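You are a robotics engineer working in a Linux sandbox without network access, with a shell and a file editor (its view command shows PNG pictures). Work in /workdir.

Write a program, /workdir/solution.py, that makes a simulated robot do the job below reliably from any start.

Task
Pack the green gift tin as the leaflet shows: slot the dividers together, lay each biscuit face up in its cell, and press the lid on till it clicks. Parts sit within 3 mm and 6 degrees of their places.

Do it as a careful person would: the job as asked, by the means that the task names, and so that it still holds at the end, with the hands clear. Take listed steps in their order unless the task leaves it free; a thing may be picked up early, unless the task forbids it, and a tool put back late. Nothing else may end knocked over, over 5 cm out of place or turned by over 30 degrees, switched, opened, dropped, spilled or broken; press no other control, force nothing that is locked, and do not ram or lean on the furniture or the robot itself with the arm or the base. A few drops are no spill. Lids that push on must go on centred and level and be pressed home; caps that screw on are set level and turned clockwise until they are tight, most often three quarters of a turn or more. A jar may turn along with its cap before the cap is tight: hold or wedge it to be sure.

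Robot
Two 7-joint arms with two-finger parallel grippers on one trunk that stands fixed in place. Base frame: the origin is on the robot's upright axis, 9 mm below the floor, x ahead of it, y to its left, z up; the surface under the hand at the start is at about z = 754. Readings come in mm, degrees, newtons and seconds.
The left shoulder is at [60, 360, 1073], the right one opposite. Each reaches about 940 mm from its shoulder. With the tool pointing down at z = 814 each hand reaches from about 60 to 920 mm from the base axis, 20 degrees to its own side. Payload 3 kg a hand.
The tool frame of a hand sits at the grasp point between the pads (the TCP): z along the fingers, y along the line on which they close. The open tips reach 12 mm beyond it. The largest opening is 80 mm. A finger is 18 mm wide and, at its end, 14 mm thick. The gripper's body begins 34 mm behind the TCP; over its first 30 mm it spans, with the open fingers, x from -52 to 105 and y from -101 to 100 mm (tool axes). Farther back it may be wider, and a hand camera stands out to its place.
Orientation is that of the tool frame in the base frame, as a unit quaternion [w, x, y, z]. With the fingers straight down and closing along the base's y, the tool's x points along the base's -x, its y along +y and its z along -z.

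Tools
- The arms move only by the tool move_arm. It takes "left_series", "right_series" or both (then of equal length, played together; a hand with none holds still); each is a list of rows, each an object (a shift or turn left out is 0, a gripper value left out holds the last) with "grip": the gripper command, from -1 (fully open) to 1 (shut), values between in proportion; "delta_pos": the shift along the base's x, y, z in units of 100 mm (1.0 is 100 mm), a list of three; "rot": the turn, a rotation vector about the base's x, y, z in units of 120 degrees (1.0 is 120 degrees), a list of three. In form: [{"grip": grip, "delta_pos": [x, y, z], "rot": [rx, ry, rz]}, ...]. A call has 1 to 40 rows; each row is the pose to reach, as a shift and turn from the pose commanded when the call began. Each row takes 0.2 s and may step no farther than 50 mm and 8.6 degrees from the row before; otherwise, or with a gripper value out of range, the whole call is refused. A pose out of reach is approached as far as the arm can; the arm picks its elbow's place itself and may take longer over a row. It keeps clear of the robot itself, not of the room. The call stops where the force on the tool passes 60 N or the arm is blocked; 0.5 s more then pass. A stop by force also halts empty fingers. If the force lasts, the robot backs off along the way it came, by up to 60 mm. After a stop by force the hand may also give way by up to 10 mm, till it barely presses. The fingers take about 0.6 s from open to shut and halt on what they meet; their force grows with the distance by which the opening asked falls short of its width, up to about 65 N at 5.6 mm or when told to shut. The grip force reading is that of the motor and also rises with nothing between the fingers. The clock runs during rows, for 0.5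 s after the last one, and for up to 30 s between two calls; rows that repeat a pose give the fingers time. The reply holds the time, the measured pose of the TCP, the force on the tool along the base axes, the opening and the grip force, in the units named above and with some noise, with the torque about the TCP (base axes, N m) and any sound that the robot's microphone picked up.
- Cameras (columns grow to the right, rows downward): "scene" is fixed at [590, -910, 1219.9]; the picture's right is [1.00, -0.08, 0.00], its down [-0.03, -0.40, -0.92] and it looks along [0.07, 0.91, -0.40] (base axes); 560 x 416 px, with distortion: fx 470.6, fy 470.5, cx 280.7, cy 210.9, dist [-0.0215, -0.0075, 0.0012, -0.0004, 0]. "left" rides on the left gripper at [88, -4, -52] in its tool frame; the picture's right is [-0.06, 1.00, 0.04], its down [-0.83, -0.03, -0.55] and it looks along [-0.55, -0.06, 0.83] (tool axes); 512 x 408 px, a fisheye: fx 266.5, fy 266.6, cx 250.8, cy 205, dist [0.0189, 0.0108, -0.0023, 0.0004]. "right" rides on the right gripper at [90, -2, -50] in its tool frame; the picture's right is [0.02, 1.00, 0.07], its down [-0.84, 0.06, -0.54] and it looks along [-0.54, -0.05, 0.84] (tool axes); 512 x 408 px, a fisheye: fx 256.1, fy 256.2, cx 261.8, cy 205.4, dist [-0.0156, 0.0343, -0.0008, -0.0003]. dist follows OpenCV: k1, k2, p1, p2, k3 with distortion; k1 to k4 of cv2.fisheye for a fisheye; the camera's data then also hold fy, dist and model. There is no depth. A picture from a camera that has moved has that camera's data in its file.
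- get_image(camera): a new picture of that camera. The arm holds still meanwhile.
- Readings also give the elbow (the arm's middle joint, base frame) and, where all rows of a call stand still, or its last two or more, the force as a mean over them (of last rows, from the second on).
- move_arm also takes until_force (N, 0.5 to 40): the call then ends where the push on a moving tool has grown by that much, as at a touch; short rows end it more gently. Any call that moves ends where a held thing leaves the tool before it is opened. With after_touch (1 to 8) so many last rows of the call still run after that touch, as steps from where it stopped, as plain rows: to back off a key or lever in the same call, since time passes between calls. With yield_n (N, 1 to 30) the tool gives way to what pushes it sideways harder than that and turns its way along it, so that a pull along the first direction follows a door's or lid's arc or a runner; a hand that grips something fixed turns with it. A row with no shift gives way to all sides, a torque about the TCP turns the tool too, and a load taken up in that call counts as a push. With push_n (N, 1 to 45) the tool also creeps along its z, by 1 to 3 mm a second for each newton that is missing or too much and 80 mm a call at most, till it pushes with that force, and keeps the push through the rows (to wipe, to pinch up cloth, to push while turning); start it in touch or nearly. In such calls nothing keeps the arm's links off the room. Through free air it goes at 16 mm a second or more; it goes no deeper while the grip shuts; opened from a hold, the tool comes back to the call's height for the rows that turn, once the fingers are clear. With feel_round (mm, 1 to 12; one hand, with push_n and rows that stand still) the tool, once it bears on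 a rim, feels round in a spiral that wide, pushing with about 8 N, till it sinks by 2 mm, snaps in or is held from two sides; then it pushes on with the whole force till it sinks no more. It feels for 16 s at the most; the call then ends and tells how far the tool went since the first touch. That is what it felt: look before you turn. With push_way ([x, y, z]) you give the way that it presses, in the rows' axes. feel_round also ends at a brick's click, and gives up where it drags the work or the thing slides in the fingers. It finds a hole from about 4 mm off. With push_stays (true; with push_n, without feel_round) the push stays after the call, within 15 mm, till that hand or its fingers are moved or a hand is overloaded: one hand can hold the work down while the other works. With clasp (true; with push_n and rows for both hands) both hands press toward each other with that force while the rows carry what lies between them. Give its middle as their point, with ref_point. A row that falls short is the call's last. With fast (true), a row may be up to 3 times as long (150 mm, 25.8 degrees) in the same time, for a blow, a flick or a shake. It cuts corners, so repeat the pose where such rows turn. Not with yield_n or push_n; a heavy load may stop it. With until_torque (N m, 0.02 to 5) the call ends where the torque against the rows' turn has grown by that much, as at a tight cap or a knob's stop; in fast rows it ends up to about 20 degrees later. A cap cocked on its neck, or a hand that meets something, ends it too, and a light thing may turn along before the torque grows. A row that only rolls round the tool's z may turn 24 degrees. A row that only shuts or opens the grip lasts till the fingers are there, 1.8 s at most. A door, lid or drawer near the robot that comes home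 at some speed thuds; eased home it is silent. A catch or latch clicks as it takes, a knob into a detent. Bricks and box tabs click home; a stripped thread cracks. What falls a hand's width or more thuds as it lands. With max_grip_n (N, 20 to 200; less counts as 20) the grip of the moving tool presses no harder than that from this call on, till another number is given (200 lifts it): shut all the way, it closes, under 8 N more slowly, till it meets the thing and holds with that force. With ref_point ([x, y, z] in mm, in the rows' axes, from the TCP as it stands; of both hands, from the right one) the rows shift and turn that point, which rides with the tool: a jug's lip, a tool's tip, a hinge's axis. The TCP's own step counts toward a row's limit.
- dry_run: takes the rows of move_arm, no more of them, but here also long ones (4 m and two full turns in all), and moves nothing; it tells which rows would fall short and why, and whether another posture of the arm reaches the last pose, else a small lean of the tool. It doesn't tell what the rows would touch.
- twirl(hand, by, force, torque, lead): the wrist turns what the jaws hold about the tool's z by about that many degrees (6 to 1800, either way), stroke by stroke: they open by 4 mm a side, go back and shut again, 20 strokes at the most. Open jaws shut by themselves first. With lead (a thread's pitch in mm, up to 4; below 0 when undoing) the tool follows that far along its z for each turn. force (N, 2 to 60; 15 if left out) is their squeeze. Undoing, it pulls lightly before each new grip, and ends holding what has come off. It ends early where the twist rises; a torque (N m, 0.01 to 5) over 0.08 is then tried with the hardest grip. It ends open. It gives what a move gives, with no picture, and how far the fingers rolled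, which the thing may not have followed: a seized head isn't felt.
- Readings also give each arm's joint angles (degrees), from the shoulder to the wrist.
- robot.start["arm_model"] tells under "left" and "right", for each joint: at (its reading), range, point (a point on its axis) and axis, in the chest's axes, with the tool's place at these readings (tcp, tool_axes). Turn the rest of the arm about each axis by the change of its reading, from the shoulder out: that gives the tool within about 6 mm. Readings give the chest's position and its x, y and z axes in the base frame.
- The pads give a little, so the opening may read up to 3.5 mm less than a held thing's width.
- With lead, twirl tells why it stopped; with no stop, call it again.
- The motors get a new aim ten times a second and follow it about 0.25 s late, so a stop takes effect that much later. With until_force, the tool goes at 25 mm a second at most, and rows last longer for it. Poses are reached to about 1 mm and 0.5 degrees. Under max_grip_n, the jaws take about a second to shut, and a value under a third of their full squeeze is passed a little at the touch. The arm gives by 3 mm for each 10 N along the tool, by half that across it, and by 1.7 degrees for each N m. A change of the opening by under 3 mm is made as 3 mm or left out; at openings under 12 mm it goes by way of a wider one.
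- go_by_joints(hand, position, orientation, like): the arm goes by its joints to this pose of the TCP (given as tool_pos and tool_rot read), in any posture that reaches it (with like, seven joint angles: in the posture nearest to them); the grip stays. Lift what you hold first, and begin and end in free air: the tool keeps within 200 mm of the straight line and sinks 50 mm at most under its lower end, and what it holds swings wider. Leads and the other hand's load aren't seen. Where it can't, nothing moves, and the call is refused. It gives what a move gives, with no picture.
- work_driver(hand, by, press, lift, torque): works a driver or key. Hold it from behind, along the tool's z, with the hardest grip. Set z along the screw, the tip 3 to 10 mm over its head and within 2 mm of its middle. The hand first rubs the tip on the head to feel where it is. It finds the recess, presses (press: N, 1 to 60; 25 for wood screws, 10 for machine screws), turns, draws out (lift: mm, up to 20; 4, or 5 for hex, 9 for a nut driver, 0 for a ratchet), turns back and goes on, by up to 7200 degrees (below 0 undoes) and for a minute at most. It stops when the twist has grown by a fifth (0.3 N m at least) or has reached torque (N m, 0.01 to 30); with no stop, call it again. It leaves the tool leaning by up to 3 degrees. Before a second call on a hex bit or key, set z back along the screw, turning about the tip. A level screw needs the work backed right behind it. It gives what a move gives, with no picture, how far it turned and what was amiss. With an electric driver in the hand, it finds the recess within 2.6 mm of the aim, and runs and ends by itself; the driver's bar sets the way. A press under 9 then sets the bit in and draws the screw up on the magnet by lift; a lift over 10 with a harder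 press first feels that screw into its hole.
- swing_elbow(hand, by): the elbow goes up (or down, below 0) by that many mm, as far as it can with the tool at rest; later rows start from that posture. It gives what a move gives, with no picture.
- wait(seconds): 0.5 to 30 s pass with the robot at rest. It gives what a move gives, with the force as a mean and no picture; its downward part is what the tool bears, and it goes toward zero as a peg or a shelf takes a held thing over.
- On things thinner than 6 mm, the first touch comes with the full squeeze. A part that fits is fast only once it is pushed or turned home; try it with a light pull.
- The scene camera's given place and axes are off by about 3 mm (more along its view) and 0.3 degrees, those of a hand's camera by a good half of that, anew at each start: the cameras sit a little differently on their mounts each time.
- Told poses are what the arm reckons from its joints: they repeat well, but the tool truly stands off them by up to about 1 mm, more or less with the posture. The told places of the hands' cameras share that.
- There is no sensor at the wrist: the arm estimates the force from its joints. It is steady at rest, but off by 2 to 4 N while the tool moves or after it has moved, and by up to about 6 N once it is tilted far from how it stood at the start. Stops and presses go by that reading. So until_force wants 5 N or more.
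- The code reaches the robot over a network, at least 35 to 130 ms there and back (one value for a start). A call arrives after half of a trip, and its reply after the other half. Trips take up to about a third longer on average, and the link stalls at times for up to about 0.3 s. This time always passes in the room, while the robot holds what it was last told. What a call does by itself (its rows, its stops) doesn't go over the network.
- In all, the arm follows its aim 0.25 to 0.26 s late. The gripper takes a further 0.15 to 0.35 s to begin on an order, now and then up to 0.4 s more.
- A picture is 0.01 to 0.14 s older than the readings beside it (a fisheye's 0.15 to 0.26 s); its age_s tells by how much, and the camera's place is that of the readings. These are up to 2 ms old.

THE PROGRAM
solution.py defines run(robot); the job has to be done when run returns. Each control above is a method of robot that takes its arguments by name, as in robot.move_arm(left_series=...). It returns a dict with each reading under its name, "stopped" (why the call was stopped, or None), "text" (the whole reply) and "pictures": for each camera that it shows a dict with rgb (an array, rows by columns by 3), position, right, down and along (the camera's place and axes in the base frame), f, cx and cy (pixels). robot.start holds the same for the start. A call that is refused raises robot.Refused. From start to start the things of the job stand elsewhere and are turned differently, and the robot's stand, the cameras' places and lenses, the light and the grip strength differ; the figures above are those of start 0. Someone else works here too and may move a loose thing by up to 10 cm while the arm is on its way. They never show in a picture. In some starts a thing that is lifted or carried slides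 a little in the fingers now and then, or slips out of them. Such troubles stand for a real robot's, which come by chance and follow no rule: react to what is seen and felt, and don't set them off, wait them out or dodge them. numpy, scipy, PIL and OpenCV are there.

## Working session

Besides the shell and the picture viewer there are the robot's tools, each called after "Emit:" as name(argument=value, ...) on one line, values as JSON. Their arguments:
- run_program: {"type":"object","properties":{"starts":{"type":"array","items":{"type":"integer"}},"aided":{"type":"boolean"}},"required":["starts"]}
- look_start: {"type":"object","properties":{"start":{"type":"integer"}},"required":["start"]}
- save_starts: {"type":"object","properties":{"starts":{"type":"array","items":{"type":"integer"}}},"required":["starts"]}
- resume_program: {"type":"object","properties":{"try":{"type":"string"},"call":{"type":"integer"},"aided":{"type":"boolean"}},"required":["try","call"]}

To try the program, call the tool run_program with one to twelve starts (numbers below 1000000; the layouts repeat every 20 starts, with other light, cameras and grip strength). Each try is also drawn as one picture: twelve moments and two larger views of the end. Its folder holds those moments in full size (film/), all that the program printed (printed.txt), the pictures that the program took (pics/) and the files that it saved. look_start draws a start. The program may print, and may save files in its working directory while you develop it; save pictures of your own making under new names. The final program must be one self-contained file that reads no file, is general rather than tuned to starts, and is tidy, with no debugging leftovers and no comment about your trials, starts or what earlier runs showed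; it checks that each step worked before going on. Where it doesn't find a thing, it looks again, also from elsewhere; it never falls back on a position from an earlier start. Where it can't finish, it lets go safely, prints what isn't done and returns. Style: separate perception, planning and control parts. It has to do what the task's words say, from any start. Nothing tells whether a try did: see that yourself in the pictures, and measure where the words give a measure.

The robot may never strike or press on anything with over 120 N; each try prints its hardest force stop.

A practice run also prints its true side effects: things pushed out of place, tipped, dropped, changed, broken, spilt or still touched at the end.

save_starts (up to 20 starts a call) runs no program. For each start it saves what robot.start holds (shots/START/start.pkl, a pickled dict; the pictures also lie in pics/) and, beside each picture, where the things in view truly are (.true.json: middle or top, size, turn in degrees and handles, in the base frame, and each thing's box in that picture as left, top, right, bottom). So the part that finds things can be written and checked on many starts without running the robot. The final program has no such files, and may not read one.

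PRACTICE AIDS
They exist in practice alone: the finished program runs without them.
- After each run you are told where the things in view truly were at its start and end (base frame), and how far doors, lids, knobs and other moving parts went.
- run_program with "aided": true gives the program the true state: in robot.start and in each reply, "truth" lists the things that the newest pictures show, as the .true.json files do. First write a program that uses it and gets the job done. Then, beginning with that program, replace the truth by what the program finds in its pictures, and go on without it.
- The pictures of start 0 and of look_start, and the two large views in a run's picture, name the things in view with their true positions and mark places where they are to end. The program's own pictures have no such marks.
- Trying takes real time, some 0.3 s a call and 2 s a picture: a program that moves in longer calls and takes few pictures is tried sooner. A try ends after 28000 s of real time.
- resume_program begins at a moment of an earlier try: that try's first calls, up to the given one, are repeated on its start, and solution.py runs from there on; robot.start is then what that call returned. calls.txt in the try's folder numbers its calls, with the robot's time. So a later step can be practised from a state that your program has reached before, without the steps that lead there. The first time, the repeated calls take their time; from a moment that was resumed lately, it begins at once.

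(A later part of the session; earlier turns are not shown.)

```bash
cd /workdir && cat src/b_w_things.py
```

```text
def find_mount_error(view):
    """How far a hand's camera sits from its told place, by how it sees the finger pads; None if unclear."""
    x, y = PAD_FRONT, view.opening / 2 + PAD_THICKNESS
    pad = np.array([[[x, y, PAD_END - 1], [x, y, PAD_START + 3]], [[x - 3, y, PAD_START], [2 - x, y, PAD_START]],
                    [[x, y - 6, PAD_END], [x, y - 2, PAD_END]]])
    fit = fit_outline([view], Outline.of_lines([*pad, *(pad[:, ::-1] * [1, -1, 1])], BRIGHT, 1.0),
                      view.hand, 1.0, [3, 3, 3, 0, 0, 0, 0], 7.0, View.frames)
    return (view.hand.p - fit.pose.p) @ view.hand.R if fit.support > 0.85 else None


def level_grid(middle, half, step, yaw=0.0):
    """A level square of points round middle, whose first index runs along yaw."""
    offsets = np.arange(-half, half + step / 2, step)
    return middle + offsets[:, None, None] * heading(yaw) + offsets[:, None] * heading(yaw + 90.0)


def peaks_of(score, least, apart):
    return zip(*np.nonzero((score > least) & (score == ndimage.maximum_filter(score, apart))))


def distinct(candidates, apart):
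    """The poses of (score, pose) pairs, the best first, without those near a better one."""
    kept = []
    for _, pose in sorted(candidates, key=lambda pair: -pair[0]):
        if all(flat_distance(pose.p, other.p) > apart for other in kept):
            kept.append(pose)
    return kept


def best_fit(fits, least):
    return max((fit for fit in fits if fit and fit.support > least), key=lambda fit: fit.support, default=None)


def spot_squares(view, z, tones, halves, step=3.0):
    """Rough poses of level squares at height z, into which one of the tones rises."""
    candidates = []
    for yaw in np.arange(0.0, 90.0, 3.0):
        grid = level_grid(view.aim_at(z), 390.0, step, yaw)
        image, seen = view.colours(grid) @ np.transpose(tones), view.sees(grid)
        sides = []
        for axis in (0, 1):
            slope = ndimage.gaussian_filter(image, (1, 1, 0), order=(1 - axis, axis, 0))
            for sign in (1, -1):
                evidence = np.tanh((sign * slope).max(-1).clip(0) ** 2 / 0.04 ** 2) * seen
                side = ndimage.uniform_filter1d(evidence, int(1.8 * min(halves) / step) | 1, 1 - axis)
                sides.append((side, sign, axis))
        for half in np.unique(np.round(halves / step)).astype(int):
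            around = np.array([np.roll(side, sign * half, axis) for side, sign, axis in sides])
            score = (around.mean(0) + around.min(0)) / 2
            candidates += [(score[at], Pose(grid[at], about_z(yaw))) for at in peaks_of(score, 0.25, 15)]
    return distinct(candidates, 12.0)[:6]


# The tin. Its frame is at the middle of its rim.

TIN_RIM = Outline.of_square(TIN_HALF, -1.4, np.array([0.8, -0.4, 0.6]))


def spot_tin(view, z, scales):
    """The open tin, taking its rim to be at height z; or None."""
    squares = [pose for pose in spot_squares(view, z, [BLUE - RED, BLUE / 2], TIN_HALF * np.array(scales))
               if np.median(view.colours(level_grid(pose.p, 60.0, 5.0)) @ GREEN) < 0.25]
    return best_fit([fit_outline([view], TIN_RIM, pose, scale, [4, 4, 0, 0, 0, 2, 2], 6.0)
                     for pose in squares for scale in scales], 0.6)


def measure_tin(views, rough):
    """The tin's pose and scale from several views, given how it appears in the first; or None."""
    guesses = [views[0].slide(rough.pose, rough.pose.p[2] + rise) for rise in np.arange(-21.0, 22.0, 7.0)]
    return best_fit([fit_outline(views, TIN_RIM, pose, share * rough.scale, [5, 5, 8, 0, 0, 3, 4], 6.0)
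                     for pose, share in guesses], 0.7)


def track_tin(view, pose, scale):
    """The tin, if it stands within a few mm of pose and two sides that meet are seen; or None."""
    fit = fit_outline([view], TIN_RIM, pose, scale, [3, 3, 1, 0, 0, 2, 0], 5.0)
    sides = fit.matched.reshape(2, 2, -1).sum((0, 2))
    return fit if fit.support > 0.55 and sides.min() > 12 else None


# The lid. Its frame is at the middle of its top, under the knob.

LID_BORDER = Outline.of_square(LID_LINE + 1.3, 0.0, RED)
LID_INNER_BORDER = Outline.of_square(LID_LINE - 1.3, 0.0, -RED)


def fit_lid(views, pose, scale, search):
    """The lid near pose, by the gold line round its top; or None."""
    fit = fit_outline(views, LID_BORDER, pose, scale, [8, 8, 10, 4, 4, 4, 0], search)
    fit = fit_outline(views, LID_BORDER + LID_INNER_BORDER, fit.pose, scale, [3, 3, 3, 3, 3, 3, 0], 1.5)
    return best_fit([fit], 0.55)


def spot_lid(view, z, scale):
    squares = spot_squares(view, z, [GREEN / 3], LID_HALF * scale * np.array([0.97, 1.0, 1.03, 1.06]))
    return best_fit([fit_lid([view], pose, scale, 12.0) for pose in squares], 0.6)


# The dividers. A card's frame is at the middle of its top edge, with x along it.

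CARD_SIDE = np.array([[[5 - CARD_HALF, -CARD_THICKNESS / 2, 0.0], [CARD_HALF - 5, -CARD_THICKNESS / 2, 0.0]]])
CARD_ENDS = np.array([[[CARD_HALF, -0.6, -4.5], [CARD_HALF, 0.6, -4.5]],
                      [[-CARD_HALF, 0.6, -4.5], [-CARD_HALF, -0.6, -4.5]]])
CARD_TONE = np.array([1.1, 0.2, -1.0])


def spot_cards(view, z, scale, step=2.0):
    """Rough poses of upright cards whose tops are at height z, the clearest first."""
    candidates, run = [], int(2 * CARD_HALF * scale / step) | 1
    for yaw in np.arange(0.0, 90.0, 2.0):
        grid = level_grid(view.aim_at(z), 330.0, step, yaw)
        image, seen = ndimage.gaussian_filter(view.colours(grid) @ WARM, 0.7), view.sees(grid)
        for axis in (0, 1):
            ridge = image - np.maximum(np.roll(image, 6, 1 - axis), np.roll(image, -6, 1 - axis))
            stripe = ndimage.uniform_filter1d(np.tanh(ridge.clip(0) / 0.15) * seen, run, axis, mode="constant")
            beyond = [np.roll(ndimage.uniform_filter1d(image, 5, axis), k * (run // 2 + 3), axis) for k in (1, -1)]
            ends = ndimage.uniform_filter1d(image, run, axis) - np.maximum(*beyond)
            score = stripe * np.tanh(ends / 0.25)
            candidates += [(score[at], Pose(grid[at], about_z(yaw + 90.0 * axis))) for at in peaks_of(score, 0.2, 9)]
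    flanks = np.array([[x, y, 0.0] for x in range(-80, 81, 10) for y in (-12.0, 12.0)])
    return [pose for pose in distinct(candidates, 22.0)
            if np.mean(view.colours(pose.apply(flanks)) @ GREEN > 0.3) < 0.25]


def fit_card(view, pose, scale, spread, search):
    """The card near pose, by its ends and those edges of its top that stand out in this view; or None."""
    aside = (view.camera.p - pose.p) @ pose.R[:, 1]
    sides = [CARD_SIDE * [sign, sign, 1] for sign in (1, -1) if sign * aside > -20.0]
    outline = Outline.of_lines(np.vstack([CARD_ENDS, *sides]), CARD_TONE, 4.0)
    return best_fit([fit_outline([view], outline, pose, scale, spread, search)], 0.6)


def fit_whole_card(view, pose, scale):
    """The card near pose, seen from its side with both its ends; or None."""
    fits = [fit_card(view, pose.along([x, 0.0, 0.0]), scale, [5, 5, 0, 0, 0, 2, 3], 11.0) for x in (0.0, -14.0, 14.0)]
    return best_fit([fit for fit in fits if fit and fit.matched[:6].sum() > 4 and 0.99 < fit.scale / scale < 1.03], 0.7)


def measure_card(top, side, seat, scale):
    """The pose of the card that stands in or over a seat, from a view along it and one across it; or None."""
    lined_up = fit_card(top, seat, scale, [0, 3, 0, 0, 0, 2, 0], 6.0)
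    if not lined_up:
        return None
    rests = [(0.0, 0.0), (9.0, 5.5), (9.0, -5.5), (18.0, 11.0), (18.0, -11.0), (16.0, 0.0), (33.0, 0.0)]
    guesses = (lined_up.pose * Pose(rise * scale * UP, turn([0.0, pitch, 0.0])) for rise, pitch in rests)
    fit = next(filter(None, (fit_card(side, guess, scale, [2, 0, 5, 0, 3, 0, 1], 5.0) for guess in guesses)), None)
    return fit and fit.pose


def has_slots_up(view, pose, scale):
    """Whether the top edge of a card has gaps where slots would open into it."""
    along = CELL_PITCH / 2 * np.array([[-1.0], [1.0]]) + np.arange(-14.0, 14.1, 0.5)
    tone = view.colours(pose.apply(scale * along[..., None] * [1, 0, 0] - 0.5 * UP)) @ CARD_TONE
    tone = ndimage.uniform_filter1d(tone, 5, 1)
    return np.mean(np.median(tone, 1) - tone[:, 22:-22].min(1)) > 0.2


# The biscuits. A biscuit's frame is at the middle of its face, with the motif upright along y.

ICINGS = {"chocolate": (21.3, COCOA), "apricot": (21.9, BLUE), "raspberry": (21.9, BLUE)}
SPOKES = np.arange(3.0, 360.0, 6.0)


@dataclass
class Biscuit:
    kind: str
    pose: Pose

    @property
    def lie(self):
        """Its pose, taken as level unless it clearly leans."""
        return self.pose if self.pose.lean > 6.0 else self.pose.levelled()


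def motif_points(kind):
    """The edge of the window in a biscuit's face, anticlockwise."""
    if kind == "chocolate":
        return 8.7 * heading(SPOKES)
    if kind == "apricot":
        off_point = np.radians(np.abs(wrap(SPOKES - 90.0, 72.0)))
        return (6.9 / np.cos(off_point - np.radians(57.0)))[:, None] * heading(SPOKES)
    radii = np.interp(np.abs(wrap(SPOKES - 90.0)), [0, 12, 25, 42, 60, 75, 90, 110, 135, 160, 180],
                      [6.0, 8.6, 10.8, 12.2, 12.0, 10.9, 9.2, 7.6, 7.1, 8.0, 10.0])
    return radii[:, None] * heading(SPOKES)


def icing_outline(kind):
    radius, tone = ICINGS[kind]
    angles = np.arange(0.0, 360.0, 3.75)
    return Outline.of_loop((radius + 0.4 * heading(SCALLOPS * angles)[:, :1]) * heading(angles), tone)


def window_outline(kind):
    return Outline.of_loop(motif_points(kind), -ICINGS[kind][1])


def ring_colours(view, pose, radii):
    return view.colours(pose.apply(np.multiply.outer(radii, heading(SPOKES))))


def likely_kinds(view, pose, scale):
    """What the biscuit whose face is about at pose may be, by the colour of its window; the likeliest first."""
    window, icing = (ring_colours(view, pose, scale * np.arange(inner, inner + 5.0)) for inner in (1.0, 14.0))
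    red, green, blue = np.median(window, (0, 1)) - np.median(icing, (0, 1))
    if red - green < 0.2 and green > -0.27:
        return ["chocolate", "apricot"]
    return ["apricot", "raspberry"] if green - blue > -0.23 * blue else ["raspberry", "apricot"]


def turned_upright(view, pose, kind, scale):
    """The biscuit at pose, turned to its motif and to the scallops of its edge."""
    radius, tone = ICINGS[kind]
    edge = ring_colours(view, pose, scale * (radius - 0.6)) @ tone
    spin = bearing(edge @ heading(SCALLOPS * SPOKES)) / SCALLOPS
    if kind != "chocolate":
        face = ring_colours(view, pose, scale * np.arange(1.0, 16.0)) @ tone
        face = np.median(face[-2:]) - face
        window = np.clip(2 * face / max(np.median(face[:5]), 0.2), 0, 1).sum(0)
        harmonics = np.fft.rfft(window) * np.conj(np.fft.rfft(length(motif_points(kind))))
        harmonics[:2] = 0.0
        uprights = np.argmax(np.fft.irfft(harmonics, 360)) + np.arange(0.0, 360.0, SYMMETRY[kind])
        spin = min(uprights, key=lambda upright: abs(wrap(upright - spin, 360.0 / SCALLOPS)))
    return Biscuit(kind, pose.spun(spin))


def fit_face(views, biscuit, scale, spread, search):
    """The biscuit, moved onto the edges of its icing and its window; None if they aren't there."""
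    window = window_outline(biscuit.kind)
    fit = fit_outline(views, window + icing_outline(biscuit.kind), biscuit.pose, scale, spread, search)
    inner = slice(len(window.points))
    clear = fit.support > 0.65 and fit.matched[inner].sum() > 0.45 * fit.seen[inner].sum()
    return Biscuit(biscuit.kind, fit.pose) if clear else None


def find_biscuit(views, pose, scale, search):
    """Whichever biscuit lies face up within search mm of pose, or None. Several views also give its height."""
    free = 3.0 * (len(views) > 1)
    for kind in likely_kinds(views[-1], pose, scale):
        face = fit_outline(views, icing_outline(kind), pose, scale, [search, search, free, 0, 0, 0, 0], search).pose
        biscuit = fit_face(views, turned_upright(views[-1], face, kind, scale), scale, [1, 1, *[free] * 3, 2, 2], 1.5)
        if biscuit:
            return biscuit
    return None


def spot_faces(view, middle, scale, half, step=1.5):
    """Rough places of rings of icing at the height of middle, the clearest first."""
    grid = level_grid(middle, half + 30.0, step)
    image = ndimage.gaussian_filter(view.colours(grid), (1.2, 1.2, 0))

    def ring(radius):
        shifts = np.round(radius * scale / step * heading(np.arange(0.0, 360.0, 30.0))).astype(int)
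        return np.array([np.roll(image, shift[:2], (0, 1)) for shift in shifts])

    icing = ring(16.0)
    colour = icing.mean(0)
    score = (np.minimum(length(image - colour), 1.5 * np.sort(length(ring(28.0) - colour), 0)[2:8].mean(0))
             - 1.5 * length(icing - colour).mean(0)) * view.sees(grid) * (flat_distance(grid, middle) < half)
    return distinct([(score[at], Pose(grid[at], np.eye(3))) for at in peaks_of(score, 0.15, 9)], 25.0)


def biscuit_at(view, pose, scale, within):
    """The biscuit whose face is level with pose and within that many mm of it, or None."""
    middles = level_grid(pose.p, within, 1.5, pose.yaw).reshape(-1, 1, 1, 3)
    rings = scale * np.multiply.outer([2.5, 5.0, 14.5, 18.5], heading(np.arange(0.0, 360.0, 30.0)))
    warmth = view.colours((middles + rings).reshape(len(middles), -1, 3)).reshape(-1, 2, 24, 3) @ WARM
    middle = middles[np.argmax(warmth.mean(2) @ [1, -1] - warmth[:, 1].std(1))].ravel()
    return find_biscuit([view], Pose(middle, pose.R), scale, 3.0)


def spot_biscuits(views, table, scale):
    """The biscuits on the table, the tray or the tin. Two views tell them from those that the leaflet shows."""
    found, heights = [], table + scale * np.arange(12.0, 62.0, 2.0)
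    for view in views:
        for place in spot_faces(view, view.aim_at(table + (TRAY_FLOOR + BISCUIT_HEIGHT) * scale), scale, 330.0)[:25]:
            poses = [view.slide(place, z)[0] for z in heights]
            patches = np.array([level_grid(pose.p, 16.0, 2.0) for pose in poses])
            pose = poses[np.std(views[0].colours(patches) - views[1].colours(patches), (1, 2)).sum(1).argmin()]
            new = all(flat_distance(pose.p, biscuit.pose.p) > 15.0 for biscuit in found)
            if new and all(each.sees(pose.p) for each in views):
                found += filter(None, [find_biscuit(views, pose, scale, 3.0)])
    return found


def spot_tray_rim(view, biscuits, table, scale):
    """Points of the tray's dark rim where it runs near biscuits."""
    middles = np.array([at_height(biscuit.pose.p, table + TRAY_RIM * scale) for biscuit in biscuits])
    rings = np.multiply.outer(np.arange(30.0, 50.0, 5.0), heading(np.arange(0.0, 360.0, 10.0)))
    points = (middles[:, None, None] + rings).reshape(-1, 3)
    shade = view.colours(points) @ BRIGHT
    bare = view.sees(points) & (flat_distance(points[:, None], middles).min(1) > 29.0)
    return points[bare & (shade < np.median(shade) - 0.55)]
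```

```bash
cd /workdir && cat src/c_reach.py src/d_plan.py src/e_arm.py
```

```text
# ---------------------------------------------------------------------------------------------
# Planning
# ---------------------------------------------------------------------------------------------

class Reach:
    """What an arm can reach and how it gives under load, from the robot's own arm model."""

    def __init__(self, start, side):
        model = start["arm_model"][side]
        shoulder, elbow, wrist = np.array(model["point"])[[1, 3, 5]]
        hand = np.array(model["tcp"]) - wrist
        along = hand @ model["axis"][6]
        self.shoulder = np.array(start["chest position"]) + shoulder
        self.span = length(elbow - shoulder) + length(wrist - elbow)
        self.hand_length, self.hand_offset = abs(along), np.sqrt(hand @ hand - along ** 2)
        low, high = sorted(-np.sign(along) * np.array(model["range"][6]))
        self.twist_middle, self.twist_range = (low + high) / 2, (high - low) / 2

    def slack(self, pose):
        """How far the arm is from being fully stretched."""
        along = pose.R[..., :, 2]
        flange = pose.p - self.hand_length * along - self.shoulder
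        axial = np.sum(flange * along, -1)
        radial = np.sqrt(np.maximum(np.sum(flange ** 2, -1) - axial ** 2, 0.0))
        return self.span - np.hypot(axial, radial - self.hand_offset)

    def twist(self, pose):
        """The wrist's turn from the posture with the camera on the shoulder's side."""
        home = np.einsum("...i,...ij->...j", self.shoulder - pose.p, pose.R)
        return wrap(bearing(home), around=self.twist_middle)

    def yaw(self, pose):
        """The hand's yaw, counted the way round that the wrist can go."""
        return wrap(pose.yaw, around=self.twist(pose) + bearing(pose.p - self.shoulder))

    def cost(self, pose):
        """0 for a comfortable pose, more near the arm's limits, infinite beyond them."""
        slack, twist = self.slack(pose), self.twist(pose)
        spare = self.twist_range - np.abs(twist - self.twist_middle)
        cost = (np.maximum(0.0, 25.0 - slack) ** 2 / 25.0 + np.maximum(0.0, 30.0 - spare) / 3.0
                + np.abs(twist) / 60.0)
        return np.where((slack > 2.0) & (spare > 10.0), cost, np.inf)

    def drawn_in(self, pose, slack):
        """The pose, shifted toward the shoulder as far as it takes to leave that much slack."""
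        for _ in range(6):
            lack = slack - self.slack(pose)
            if lack > 0:
                pose = pose.moved(lack * heading(bearing(self.shoulder - pose.p)))
        return pose

    def give(self, pose):
        """Shift and turn of the tool for each mm that an upward force lifts it off its aim."""
        arm = pose.p - self.shoulder
        outward, radius = heading(bearing(arm)), length(arm[:2])
        return UP - 0.65 * arm[2] / radius * outward, np.degrees(1.1 / radius) * np.cross(outward, UP)

    def path(self, start, goal, step):
        """Poses from start to goal, at most step apart, that ease in and out and stay in reach."""
        spin = self.yaw(goal) - self.yaw(start)
        swing = rotvec_of(about_z(-spin) @ goal.R @ start.R.T)
        slack = min(self.slack(start), self.slack(goal), 15.0) - 1.0
        count = int(np.ceil(1.3 * max(length(goal.p - start.p) / step, (abs(spin) + length(swing)) / 8.0, 0.1)))
        while True:
            shares = np.arange(1, count + 1) / count
            shares -= 0.3 * np.sin(2 * np.pi * shares) / (2 * np.pi)
            poses = [self.drawn_in(Pose(start.p + t * (goal.p - start.p),
                                        about_z(t * spin) @ turn(t * swing) @ start.R), slack) for t in shares]
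            if length(np.diff([start.p] + [pose.p for pose in poses], axis=0)).max() < 48.0:
                return poses
            count += 2


ALL_ROUND = np.arange(0.0, 360.0, 6.0)


def card_seat(tin, scale, number):
    """Cards 0 and 1 stand along the tin with their slots up, cards 2 and 3 across them."""
    place = [0.0, CELL_PITCH * (number % 2 - 0.5), TIN_FLOOR + CARD_HEIGHT - TIN_HEIGHT]
    return tin.spun(-90.0 * (number // 2)).along(scale * np.array(place))


def biscuit_seat(tin, scale, cell):
    return tin.along(scale * np.array([*CELL_PITCH * np.array(cell), TIN_FLOOR + BISCUIT_HEIGHT - TIN_HEIGHT]))


def misplacement(biscuit, seat):
    """The shift and the turn that would bring a biscuit to its seat."""
    return at_height(seat.p - biscuit.pose.p, 0.0), wrap(seat.yaw - biscuit.pose.yaw, SYMMETRY[biscuit.kind])


def plan_look(reach, camera, target, distance, yaws, slant):
    """A hand pose that sees target from a distance, slant degrees off straight down, or more if reach demands."""
    yaw, extra = (grid.ravel() for grid in np.meshgrid(yaws, np.arange(0.0, 38.0 - slant, 4.0)))
    axes = hand_pose(target, yaw, slant + extra - CLEAR_SLANT).R
    hands = Pose(target - axes @ (camera + distance * CLEAR_SIGHT), axes)
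    costs = np.minimum(reach.cost(hands) + extra / 4.0, 1000.0 - reach.slack(hands) + 5 * np.abs(reach.twist(hands)))
    return reach.drawn_in(hands[costs.argmin()], 10.0)


def grasps(depth, yaws=ALL_ROUND, tilts=(0.0, -10.0, 10.0, -18.0, 18.0, -25.0, -30.0)):
    """Hand poses in a part's frame whose fingertips reach that deep under its origin."""
    yaw, tilt = (grid.ravel() for grid in np.meshgrid(yaws, tilts))
    rise = 0.8 * FINGER_HALF_WIDTH * np.abs(np.sin(np.radians(tilt))) - depth
    return hand_pose(rise[:, None] * UP, yaw, tilt)


def edge_grasps(depth):
    return grasps(depth, (0.0, 180.0), (0.0, -8.0, 8.0, -16.0, 16.0))


@dataclass
class Carry:
    """A way to bring a part to its seat: the arm, its grasp, and how the part is turned on the seat."""
    cost: float
    side: str
    grasp: Pose
    spin: float


def plan_carry(reaches, side_at_work, part, seat, symmetry, options, costs=0.0):
    """The easiest carry with one of the grasps in options; its cost is infinite if there is none."""
    carries = []
    for side, reach in reaches.items():
        fetching = (part * options).raised(20.0)
        so_far = costs + 2.0 * (side != side_at_work) + options.lean / 3.0 + reach.cost(fetching)
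        for spin in np.arange(0.0, 360.0, symmetry):
            placing = (seat.spun(spin) * options).raised(30.0)
            total = so_far + reach.cost(placing) + np.abs(reach.yaw(placing) - reach.yaw(fetching)) / 100.0
            carries.append(Carry(total.min(), side, options[total.argmin()], spin))
    return min(carries, key=lambda carry: carry.cost)


def crowding(hands, opening, neighbours, tray_rim, tin, scale):
    """For each hand pose, a cost for coming near other biscuits, the tray's rim or the tin."""
    fingers = [[x, side * (opening / 2 + y), TIP] for x in (-FINGER_HALF_WIDTH, 0.0, FINGER_HALF_WIDTH)
               for y in (0.0, FINGER_THICKNESS / 2, FINGER_THICKNESS) for side in (1, -1)]
    points = hands.apply(np.vstack([fingers, GRIPPER_BODY]))
    gaps = [np.maximum(outside_square(points, tin, (TIN_HALF + 2) * scale), points[..., 2] - tin.p[2])]
    gaps += [np.maximum(flat_distance(points, top) - BISCUIT_RADIUS * scale, points[..., 2] - top[2])
             for top in neighbours]
    to_rim = flat_distance(points[:, :len(fingers), None], tray_rim).min((1, 2), initial=np.inf)
    return np.maximum(0.0, 7.0 - np.min(gaps, (0, 2))) ** 2 / 2 + np.clip(7.0 - to_rim, 0.0, 3.0) * 2


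def delivering(hand, held, goal):
    """The hand, turned about the upright and shifted so that what it holds lies at goal."""
    axes = about_z(goal.yaw - held.yaw) @ hand.R
    return Pose(goal.p - axes @ (hand.inverse() * held).p, axes)


def lowest_tip(hand, opening):
    corners = [[x * FINGER_HALF_WIDTH, y * (opening / 2 + FINGER_THICKNESS), TIP] for x in (1, -1) for y in (1, -1)]
    return hand.apply(corners)[:, 2].min()


def plan_pull(tin, scale, needs, keep_off):
    """The shortest shift of the tin that gives each (reach, slack) of needs and clears each (point, gap)."""
    shifts = np.multiply.outer(np.arange(0.0, 170.0, 5.0), heading(np.arange(150.0, 211.0, 5.0))).reshape(-1, 3)
    costs = length(shifts) - shifts[:, 0]
    for reach, slack in needs:
        costs += 10.0 * np.maximum(0.0, slack - reach.slack(hand_pose(tin.p + shifts, 0.0)))
    intrusions = [gap - outside_square(point - share * shifts, tin, TIN_HALF * scale)
                  for point, gap in keep_off for share in (0.25, 0.5, 0.75, 1.0)]
    return shifts[np.argmin(costs + 3.0 * np.max(intrusions, 0, initial=0.0))]


# ---------------------------------------------------------------------------------------------
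# Control
# ---------------------------------------------------------------------------------------------

class Arm:
    """One arm with its gripper and camera. Moves are given as poses in the base frame."""

    def __init__(self, robot, side):
        self.robot, self.side, self.reach = robot, side, Reach(robot.start, side)
        self.rest = hand_pose(self.reach.shoulder * [1, 1.4, 1] + [350.0, 0.0, -50.0], 0.0)
        self.heard, self.taken_from = "", None
        self._read(robot.start)
        self.aim = self.pose
        self.mount = self.pose.inverse() * camera_pose(robot.start["pictures"][side])
        self.mount_errors = []

    def _read(self, reply):
        w, x, y, z = reply[self.side + "_tool_rot"]
        self.pose = Pose(np.array(reply[self.side + "_tool_pos"], float), Rotation.from_quat([x, y, z, w]).as_matrix())
        self.upward_force = reply[self.side + "_wrist_force"][2]
        self.opening, self.squeeze = reply[self.side + "_grip_width"], reply[self.side + "_grasp_force"]
        self.heard += str(reply.get("heard") or "")

    def _send(self, poses, opening=None, **options):
        """One call of move_arm. Gives the reason why it stopped early, if it did."""
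        grip = {} if opening is None else {"grip": float(np.clip(1 - 2 * opening / WIDE_OPEN, -1, 1))}
        rows = [{"delta_pos": ((pose.p - self.aim.p) / 100).tolist(),
                 "rot": (rotvec_of(pose.R @ self.aim.R.T) / 120).tolist(), **grip} for pose in poses]
        reply = self.robot.move_arm(**{self.side + "_series": rows}, **options)
        self._read(reply)
        fell_short = reply["stopped"] or "out of reach" in reply["text"]
        self.aim = self.pose if fell_short else poses[-1]
        if "left the tool" in (reply["stopped"] or ""):
            self.taken_from = None
            raise Trouble("it slipped out of the fingers")
        return reply["stopped"]

    def _follow(self, goals, step, **options):
        poses = [pose for start, goal in zip([self.aim, *goals], goals) for pose in self.reach.path(start, goal, step)]
        poses.append(poses[-1])
        return not any(self._send(poses[first:first + 40], **options) for first in range(0, len(poses), 40))

    def is_at(self, pose, within):
        return length(pose.p - self.pose.p) < within and length(rotvec_of(pose.R @ self.pose.R.T)) < within

    def move(self, *goals, step=40.0, opening=None):
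        require(self._follow(goals, step, opening=opening), "the arm was stopped on its way")

    def travel(self, goal, clear_height, opening=None):
        """Go to goal through free air, moving sideways only at or above clear_height."""
        if self.aim.p[2] < clear_height - 1.0:
            self.move(self.aim.raised(clear_height - self.aim.p[2]))
        self.move(goal.raised(max(0.0, clear_height - goal.p[2])), goal, opening=opening)
        if not self.is_at(goal, 1.2):
            self.aim = self.pose
            self.move(goal)

    def lower(self, goal):
        """Go gently to goal. False if the hand touched something before it was there."""
        self._follow([goal], 5.0, until_force=8.0)
        return self.is_at(goal, 1.5)

    def press(self, line, limit, step=3.0, sound=None):
        """Push down along the upright through line till a sound, or till the force passes limit(height over line).

        The arm gives sideways as well as upward, so its aim is led off the line to make up for that.
        The hand ends unloaded; the height at which it stopped is returned.
        """
        rest, self.heard = self.upward_force, ""
        shift, spin = self.reach.give(line)
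        while True:
            height, sag = self.pose.p[2] - line.p[2], max(0.0, self.pose.p[2] - self.aim.p[2])
            loaded = sag > 1.0
            if height < -14.0 or sag > 45.0 or (sound and sound in self.heard):
                break
            if loaded and self.upward_force - rest > limit(height):
                break
            lead = loaded * (sag + step / 2)
            if self._send([Pose(at_height(line.p - lead * shift, self.aim.p[2] - step), turn(-lead * spin) @ line.R)]):
                break
            require(self.aim is not self.pose, "the hand can't go down there")
        height = self.pose.p[2] - line.p[2]
        self.move(self.pose, step=10.0)
        return height

    def rub(self, shift, spin):
        """Settle lightly on what lies just under the fingertips, then shift and turn them."""
        for _ in range(10):
            self._send([self.aim.raised(-1.2)])
            if self.pose.p[2] - self.aim.p[2] > 1.3:
                break
        tips = self.aim.along(TIP * UP)
        self.move(Pose(tips.p + shift, about_z(spin) @ tips.R).along(-TIP * UP), step=2.0)

    def open_to(self, opening, force=FULL_GRIP):
        self._send([self.aim] * 3, opening, max_grip_n=force)

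    def clamp(self, thickness, force=FULL_GRIP):
        """Shut the fingers on a sturdy thing."""
        self.open_to(0.0, force)
        self.taken_from = self.aim
        require(max(0.3, thickness - 4.0) < self.opening < thickness + 3.0, "the fingers missed it")

    def cradle(self, width):
        """Hold a brittle thing: the weakest grip, with the opening asked only a little under its width."""
        self.open_to(width - PINCH, WEAKEST_GRIP)
        self.taken_from = self.aim
        require(self.squeeze > 1.5, "the fingers missed it")

    def release(self):
        self.taken_from = None
        self.open_to(max(14.0, self.opening + 5.0))

    def look(self):
        picture = self.robot.get_image(camera=self.side)["pictures"][self.side]
        if self.opening > WIDE_OPEN - 5.0 and len(self.mount_errors) < 5:
            error = find_mount_error(View(picture, self.mount, self.opening))
            self.mount_errors += [] if error is None else [error]
        return View(picture, self.mount, self.opening, np.median(self.mount_errors or [np.zeros(3)], 0))
```

```bash
cd /workdir && cat src/f_job.py
```

```text
# ---------------------------------------------------------------------------------------------
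# The job
# ---------------------------------------------------------------------------------------------

AHEAD, LEFT, RIGHT = (660.0, 30.0), (600.0, 330.0), (640.0, -260.0)
VANTAGES = [AHEAD, LEFT, RIGHT, (700.0, 500.0), (700.0, 200.0), (700.0, -120.0), (700.0, -450.0),
            (480.0, 480.0), (480.0, 0.0), (480.0, -400.0)]
TRIES = 4


class Packer:
    """Packs the tin step by step, and looks at the table anew after any step that went wrong."""

    def __init__(self, robot):
        self.robot = robot
        self.arms = {side: Arm(robot, side) for side in ("left", "right")}
        self.arm = self.arms["left"]
        self.table, self.scale = ROUGH_TABLE_HEIGHT, 1.0
        self.tin, self.cards, self.biscuits, self.tray_rim, self.in_cells = None, [], [], np.zeros((0, 3)), {}
        self.needs, self.keep_off = [], []
        self.mishap_at, self.clicked = None, False

    def run(self):
        steps = [("find the tin", self.find_tin), ("bring the tin within reach", self.prepare)]
        steps += [(f"slot in divider {number + 1}", partial(self.slot_card, number)) for number in range(4)]
        steps += [(f"lay the {kind} biscuit in cell {cell}", partial(self.lay_biscuit, cell))
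                  for cell, kind in CELLS.items()]
        steps += [("set the lid on", self.set_lid_on), ("press the lid home", self.press_lid_home)]
        for number, (name, step) in enumerate(steps):
            if not any(self.attempt(name, step) for _ in range(TRIES)):
                print("Not done: " + "; ".join(name for name, _ in steps[number:]) + ".")
                return
        print("The tin is packed and its lid has clicked shut.")

    def attempt(self, name, step):
        try:
            step()
            return True
        except Exception as trouble:
            print(f"Could not {name}: {trouble}.")
            self.mishap_at = self.arm.pose.p
            with suppress(Trouble, self.robot.Refused):
                self.let_go()
            return False

    def let_go(self):
        """Set down what the hand holds, if possible where it came from, and lift the hand clear."""
        arm, origin = self.arm, self.arm.taken_from
        if origin:
            if not arm.is_at(origin, 3.0):
                with suppress(Trouble):
                    self.go(origin.raised(25.0))
                arm.lower(arm.aim.raised(origin.p[2] - arm.aim.p[2]))
            arm.release()
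        arm.move(arm.aim.raised(max(0.0, self.clear_height + 30.0 - arm.aim.p[2])))

    # Moving and looking. One arm works at a time, while the other rests at its side.

    @property
    def clear_height(self):
        return self.table + TIN_HEIGHT * self.scale + 58.0

    def go(self, goal, opening=None):
        for other in self.arms.values():
            if other is not self.arm and not other.is_at(other.rest, 10.0):
                other.travel(other.rest, self.clear_height, WIDE_OPEN)
        self.arm.travel(goal, self.clear_height, opening)

    def nearest_arm(self, point):
        return min(self.arms.values(), key=lambda arm: flat_distance(point, arm.reach.shoulder))

    def outward(self, point):
        return bearing(point - self.arm.reach.shoulder)

    def look_at(self, target, distance, yaws=ALL_ROUND, slant=0.0):
        hand = plan_look(self.arm.reach, self.arm.mount.p, target, distance, yaws, slant)
        self.go(hand, None if self.arm.taken_from else WIDE_OPEN)
        return self.arm.look()

    def search(self, near):
        """Views of the table from one place after another, beginning near a point."""
        near = at_height(near, self.table)
        for place in sorted({tuple(near[:2]), *VANTAGES}, key=lambda place: length(near[:2] - place)):
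            place = at_height(place, self.table)
            if not self.arm.taken_from:
                self.arm = self.nearest_arm(place)
            yield self.look_at(place, 400.0, [0.0])

    def plan(self, *task):
        return plan_carry({side: arm.reach for side, arm in self.arms.items()}, self.arm.side, *task)

    def choose(self, carry):
        require(np.isfinite(carry.cost), "no arm reaches it")
        self.arm = self.arms[carry.side]
        return carry

    def take(self, hand, thickness, force=200):
        self.arm.move(hand.raised(self.arm.aim.p[2] - hand.p[2]))
        require(self.arm.lower(hand), "the fingers met something on their way down")
        self.arm.clamp(thickness, force)

    # The tin.

    def find_tin(self):
        spot = partial(spot_tin, z=self.table + TIN_HEIGHT, scales=np.arange(0.86, 1.15, 0.04))
        for glimpse in filter(None, map(spot, self.search(AHEAD))):
            above = self.look_at(glimpse.pose.p, 280.0)
            rough = spot(above)
            if not rough:
                continue
            middle = rough.pose.p
            views = [self.look_at(middle, 170.0, [self.outward(middle) + veer], 27.0) for veer in (80.0, 0.0, -80.0)]
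            fit = measure_tin([above, *views], rough)
            if fit:
                self.tin, self.scale = Pose(fit.pose.p, about_z(wrap(fit.pose.yaw, 90.0))), fit.scale
                self.table, self.mishap_at = self.tin.p[2] - TIN_HEIGHT * self.scale, None
                return
        raise Trouble("it is nowhere to be seen")

    def tin_is_in(self, view):
        """Update the tin's place from a view. False if it isn't seen about where it was."""
        level = Pose(at_height(self.tin.p, self.table + TIN_HEIGHT * self.scale), self.tin.R)
        fit = track_tin(view, level, self.scale)
        if fit:
            self.tin = fit.pose
        return bool(fit)

    def view_tin(self):
        """A view of the whole tin from above, wherever it stands now."""
        others = self.search(self.tin.p)
        while not self.tin_is_in(view := self.look_at(self.tin.p, 230.0)):
            rough = next(filter(None, (spot_tin(other, self.tin.p[2], [self.scale]) for other in others)), None)
            pose = require(rough, "the tin is nowhere to be seen").pose
            self.tin = Pose(pose.p, about_z(wrap(pose.yaw, 90.0, self.tin.yaw)))
        return view

    def prepare(self):
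        self.cards = require(next(self.card_sightings(LEFT), None), "no dividers are to be seen")
        self.find_biscuits(RIGHT)
        rack, tray = self.cards[0].p, np.mean([biscuit.pose.p for biscuit in self.biscuits], 0)
        self.needs = [(self.nearest_arm(rack).reach, 42.0), (self.nearest_arm(tray).reach, 0.0)]
        self.keep_off = [(card.along([end * CARD_HALF * self.scale, 0, 0]).p, 45.0)
                         for card in self.cards[:4] for end in (1, -1)]
        self.keep_off += [(biscuit.pose.p, 65.0) for biscuit in self.biscuits]
        self.take_stock()
        self.pull_tin_in()

    def take_stock(self):
        """After a mishap, find the tin anew and forget where the loose parts were. Gives the mishap's place."""
        place = self.mishap_at
        if place is not None:
            self.cards, self.biscuits = [], []
            self.inspect_cells()
            self.pull_tin_in()
        self.mishap_at = None
        return place

    def pull_tin_in(self):
        """Slide the tin nearer by its wall, if an arm could not work over all of it."""
        if all(reach.slack(hand_pose(self.tin.p, 0.0)) > slack - 10.0 for reach, slack in self.needs):
            return
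        shift = plan_pull(self.tin, self.scale, self.needs, self.keep_off)
        facing = wrap(0.0, 90.0, bearing(shift) - self.tin.yaw) - 90.0

        def wall():
            return self.tin.spun(facing).along([0.0, TIN_HALF * self.scale, 0.0])

        carry = self.choose(self.plan(wall(), wall().moved(shift), 360.0, edge_grasps(10.0)))
        self.view_tin()
        self.go((wall() * carry.grasp).raised(22.0), 24.0)
        self.take(wall() * carry.grasp, TIN_WALL, 30)
        self.arm.taken_from = None
        try:
            self.arm.move(self.arm.aim.moved(shift), step=10.0)
        finally:
            self.arm.open_to(24.0)
        self.tin = self.tin.moved(shift)
        self.view_tin()

    # The dividers.

    def card_sightings(self, near):
        for view in self.search(near):
            cards = [card for card in spot_cards(view, self.table + RACK_TOP * self.scale, self.scale)
                     if outside_square(card.p, self.tin, TIN_HALF * self.scale) > 35.0]
            if cards:
                yield cards[:6]

    def beside(self, card):
        return self.look_at(card.p, 165.0, [wrap(card.yaw + 90.0, 180.0, self.outward(card.p))], 27.0)

    def find_card(self, slots_up):
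        """A card in the rack that stands the right way up."""
        sightings = self.card_sightings(LEFT)
        while True:
            for guess in sorted(self.cards[:4], key=lambda card: card.p[0]) + self.cards[4:]:
                self.arm = self.nearest_arm(guess.p)
                view = self.beside(guess)
                fit = fit_whole_card(view, guess, self.scale)
                if fit and has_slots_up(view, fit.pose, self.scale) == slots_up:
                    self.cards = [card for card in self.cards if card is not guess]
                    return fit.pose
            self.cards = require(next(sightings, None), "none is to be seen standing the right way up")

    def card_over_seat(self, number):
        """The card that stands in or over a seat, or None."""
        seat = card_seat(self.tin, self.scale, number)
        top = self.look_at(seat.p, 165.0, [wrap(seat.yaw, 180.0, self.outward(seat.p))], CLEAR_SLANT)
        side = self.beside(seat)
        require(self.tin_is_in(side), "the tin has moved")
        return measure_card(top, side, card_seat(self.tin, self.scale, number), self.scale)

    def is_seated(self, card, number):
        ends = self.scale * CARD_HALF * np.array([[1.0, 0, 0], [-1.0, 0, 0]])
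        seat = card_seat(self.tin, self.scale, number)
        return card and np.abs((seat.inverse() * card).apply(ends)[:, 1:]).max() < TOLERANCE

    def slot_card(self, number):
        card = None if self.take_stock() is None else self.card_over_seat(number)
        if self.is_seated(card, number):
            return
        card = card or self.find_card(slots_up=number < 2)
        carry = self.choose(self.plan(card, card_seat(self.tin, self.scale, number), 180.0, edge_grasps(15.0)))
        self.go((card * carry.grasp).raised(28.0), 18.0)
        fit = require(fit_card(self.arm.look(), card, self.scale, [0, 3, 0, 0, 0, 2, 0], 5.0), "it has moved")
        self.take(fit.pose * carry.grasp, CARD_THICKNESS)
        self.arm.move(self.arm.aim.raised(20.0), step=8.0)
        self.insert_card(number, carry)
        self.arm.release()
        require(self.is_seated(self.card_over_seat(number), number), "it doesn't sit right")

    def insert_card(self, number, carry):
        entry = (TIN_HEIGHT - TIN_FLOOR) * self.scale

        def line(offset=(0.0, 0.0)):
            return card_seat(self.tin, self.scale, number).spun(carry.spin).along([*offset, 0.0]) * carry.grasp

        def limit(height):
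            return 8.0 if height > entry - 4.0 else 14.0 if height < 1.0 else 22.0

        for offset in ((0.0, 0.0), (0.0, 1.5), (0.0, -1.5), (2.5, 0.0), (-2.5, 0.0)):
            self.go(line().raised(entry + 18.0))
            if not self.tin_is_in(self.arm.look()):
                self.view_tin()
                self.go(line().raised(entry + 18.0))
            self.arm.move(line(offset).raised(entry + 8.0))
            require(self.arm.is_at(line(offset).raised(entry + 8.0), 1.5), "the hand can't get over its seat")
            if self.arm.press(line(offset), limit, 3.5) < 7.0:
                return
        raise Trouble("it jams")

    # The biscuits.

    def find_biscuits(self, near):
        """Search until all the biscuits that are not yet in cells are known."""
        self.biscuits, rims = [], []
        for view in self.search(near):
            self.arm.move(self.arm.reach.drawn_in(self.arm.aim.moved(self.arm.reach.shoulder * [0, 0.22, 0]), 10.0))
            for biscuit in spot_biscuits([view, self.arm.look()], self.table, self.scale):
                top = biscuit.pose.p
                in_tin = outside_square(top, self.tin, TIN_HALF * self.scale) < 0 and top[2] < self.tin.p[2] - 12.0
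                in_reach = self.nearest_arm(top).reach.slack(hand_pose(top, 0.0)) > -85.0
                if in_reach and not in_tin and all(flat_distance(top, other.pose.p) > 15.0 for other in self.biscuits):
                    self.biscuits.append(biscuit)
            if self.biscuits:
                rims.append(spot_tray_rim(view, self.biscuits, self.table, self.scale))
            if len(self.biscuits) + len(self.in_cells) >= len(CELLS):
                break
        require(self.biscuits, "no biscuit is to be seen lying face up")
        self.tray_rim = np.vstack(rims)

    def inspect_cells(self):
        view = self.view_tin()
        found = {cell: biscuit_at(view, biscuit_seat(self.tin, self.scale, cell), self.scale, 14.0) for cell in CELLS}
        self.in_cells = {cell: biscuit for cell, biscuit in found.items() if biscuit}

    def lay_biscuit(self, cell):
        mishap = self.take_stock()
        if cell not in self.in_cells:
            if not any(biscuit.kind == CELLS[cell] for biscuit in self.biscuits):
                self.find_biscuits(RIGHT if mishap is None else mishap)
            self.deliver_biscuit(*self.fetch_biscuit(cell), cell)
            self.inspect_cells()
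        self.centre_biscuit(cell)

    def fetch_biscuit(self, cell):
        """Pick up the handiest biscuit for a cell. Gives it as it lies in the hand's frame, and its carry."""
        width, kind = 2 * BISCUIT_RADIUS * self.scale, CELLS[cell]
        seat, options = biscuit_seat(self.tin, self.scale, cell), grasps(11.0 * self.scale)

        def plan(biscuit):
            face = biscuit.pose.levelled()
            neighbours = [other.pose.p for other in self.biscuits if other is not biscuit]
            rim = self.tray_rim[flat_distance(self.tray_rim, biscuit.pose.p) < 55.0]
            costs = crowding(face * options, width + 9.0, neighbours, rim, self.tin, self.scale)
            on_tin = outside_square(biscuit.pose.p, self.tin, TIN_HALF * self.scale) < width / 2
            return biscuit, self.plan(face, seat, SYMMETRY[kind], options, costs - 1e3 * on_tin)

        plans = require([plan(biscuit) for biscuit in self.biscuits if biscuit.kind == kind], "none lies face up")
        guess, carry = min(plans, key=lambda pair: pair[1].cost)
        hand = guess.pose.levelled() * self.choose(carry).grasp
        self.go(hand.raised(130.0), width + 9.0)
        above = self.arm.look()
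        self.arm.move(hand.raised(32.0))
        biscuit = find_biscuit([self.arm.look(), above], guess.lie, self.scale, 4.0)
        require(biscuit and biscuit.kind == kind, "it has moved")
        hand = biscuit.lie * carry.grasp
        self.arm.move(hand.raised(18.0))
        if not self.arm.lower(hand):
            require(self.arm.pose.p[2] < hand.p[2] + 6.0, "the fingers met something on their way down")
            self.arm.move(self.arm.pose.raised(0.7))
        self.arm.cradle(width)
        self.biscuits = [other for other in self.biscuits if other is not guess]
        return Biscuit(kind, self.arm.pose.inverse() * biscuit.lie), carry

    def deliver_biscuit(self, held, carry, cell):
        """Lower a biscuit into its cell as far as the fingers can go, and let go of it."""
        def release_pose(hand, face):
            goal = delivering(hand, face, biscuit_seat(self.tin, self.scale, cell).spun(carry.spin))
            return goal.raised(self.tin.p[2] + 3.0 - lowest_tip(goal, self.arm.opening))

        self.go(release_pose(carry.grasp, carry.grasp * held.pose).raised(40.0))
        view = self.arm.look()
        seen = fit_face([view], Biscuit(held.kind, view.hand * held.pose), self.scale, [1, 1, 2, 3, 3, 8, 0], 3.0)
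        face = carry.grasp * (view.hand.inverse() * seen.pose if seen else held.pose)
        if not self.tin_is_in(view):
            self.view_tin()
            self.go(release_pose(carry.grasp, face).raised(40.0))
        goal = release_pose(carry.grasp, face)
        self.arm.move(goal.raised(10.0))
        require(self.arm.lower(goal), "something is in the way over the cell")
        self.arm.release()

    def centre_biscuit(self, cell):
        """Check the biscuit in a cell, and slide it to its seat under the shut fingertips if it is off."""
        for nudges in range(5):
            biscuit = self.in_cells.get(cell)
            require(biscuit and biscuit.kind == CELLS[cell], "it doesn't lie face up in its cell")
            shift, spin = misplacement(biscuit, biscuit_seat(self.tin, self.scale, cell))
            if max(length(shift) / TOLERANCE, abs(spin) / TURN_TOLERANCE) < 0.7 + 0.05 * nudges:
                return
            face = biscuit.pose.levelled()
            hand = face * self.choose(self.plan(face, face, 360.0, grasps(0.0))).grasp
            self.go(hand.raised(45.0), 0.0)
            self.arm.open_to(0.0)
            self.arm.move(hand.raised(5.0))
            self.arm.rub(shift, spin)
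            self.inspect_cells()
        raise Trouble("it lies off the middle of its cell")

    # The lid.

    def view_lid(self, guess):
        views = [self.look_at(guess.p, 220.0, [self.outward(guess.p) + veer], 25.0) for veer in (-45.0, 45.0)]
        return fit_lid(views, guess, self.scale, 10.0)

    def find_lid(self, near):
        for view in self.search(near):
            rough = spot_lid(view, self.table + 2 * LID_SKIRT * self.scale, self.scale)
            fit = rough and self.view_lid(rough.pose)
            if fit:
                return fit.pose
        raise Trouble("it is nowhere to be seen")

    def set_lid_on(self):
        mishap = self.take_stock()
        lid = self.find_lid(LEFT if mishap is None else mishap)
        carry = self.choose(self.plan(lid, self.tin, 90.0, grasps(14.0 - KNOB_HEIGHT * self.scale)))
        self.inspect_cells()
        for cell in CELLS:
            self.centre_biscuit(cell)
        self.choose(carry)
        self.go((lid * carry.grasp).raised(45.0), 50.0)
        fit = fit_lid([self.arm.look()], lid, self.scale, 4.0)
        require(fit and length(fit.pose.p - lid.p) < 6.0, "it has moved")
        self.take(fit.pose * carry.grasp, 2 * KNOB_RADIUS * self.scale)
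        seat = self.tin.raised(LID_SEAT * self.scale).spun(carry.spin)
        self.go((seat * carry.grasp).raised(30.0))
        view = self.arm.look()
        held = fit_lid([view], view.hand * carry.grasp.inverse(), self.scale, 8.0)
        line = seat * require(held, "it has shifted in the fingers").pose.inverse() * view.hand
        self.arm.move(line.raised(LID_SKIRT + 6.0))
        height = self.arm.press(line, lambda height: 8.0 if height > 7.5 else LID_FORCE, 3.5, CLICK)
        require(height < 7.5, "it doesn't go over the rim")
        self.clicked = CLICK in self.arm.heard
        self.arm.release()

    def press_lid_home(self):
        """Press with shut fingers, first on the knob and then round it, until the lid has clicked and lies level."""
        seat = self.tin.raised(LID_SEAT * self.scale)
        for spot in [KNOB_HEIGHT * UP, *(80.0 * heading(np.arange(45.0, 360.0, 90.0)))]:
            lid = require(self.view_lid(seat), "it isn't to be seen on the tin").pose
            if self.clicked and lid.lean < 1.2 and lid.p[2] < seat.p[2] + TOLERANCE:
                return
            place = lid.along(self.scale * spot).levelled()
            hand = place * self.choose(self.plan(place, place, 360.0, grasps(0.0))).grasp
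            self.go(hand.raised(8.0), 0.0)
            self.arm.press(hand, lambda height: LID_FORCE, 3.5, CLICK)
            self.clicked |= CLICK in self.arm.heard
        raise Trouble("it doesn't click shut")


def run(robot):
    Packer(robot).run()
```

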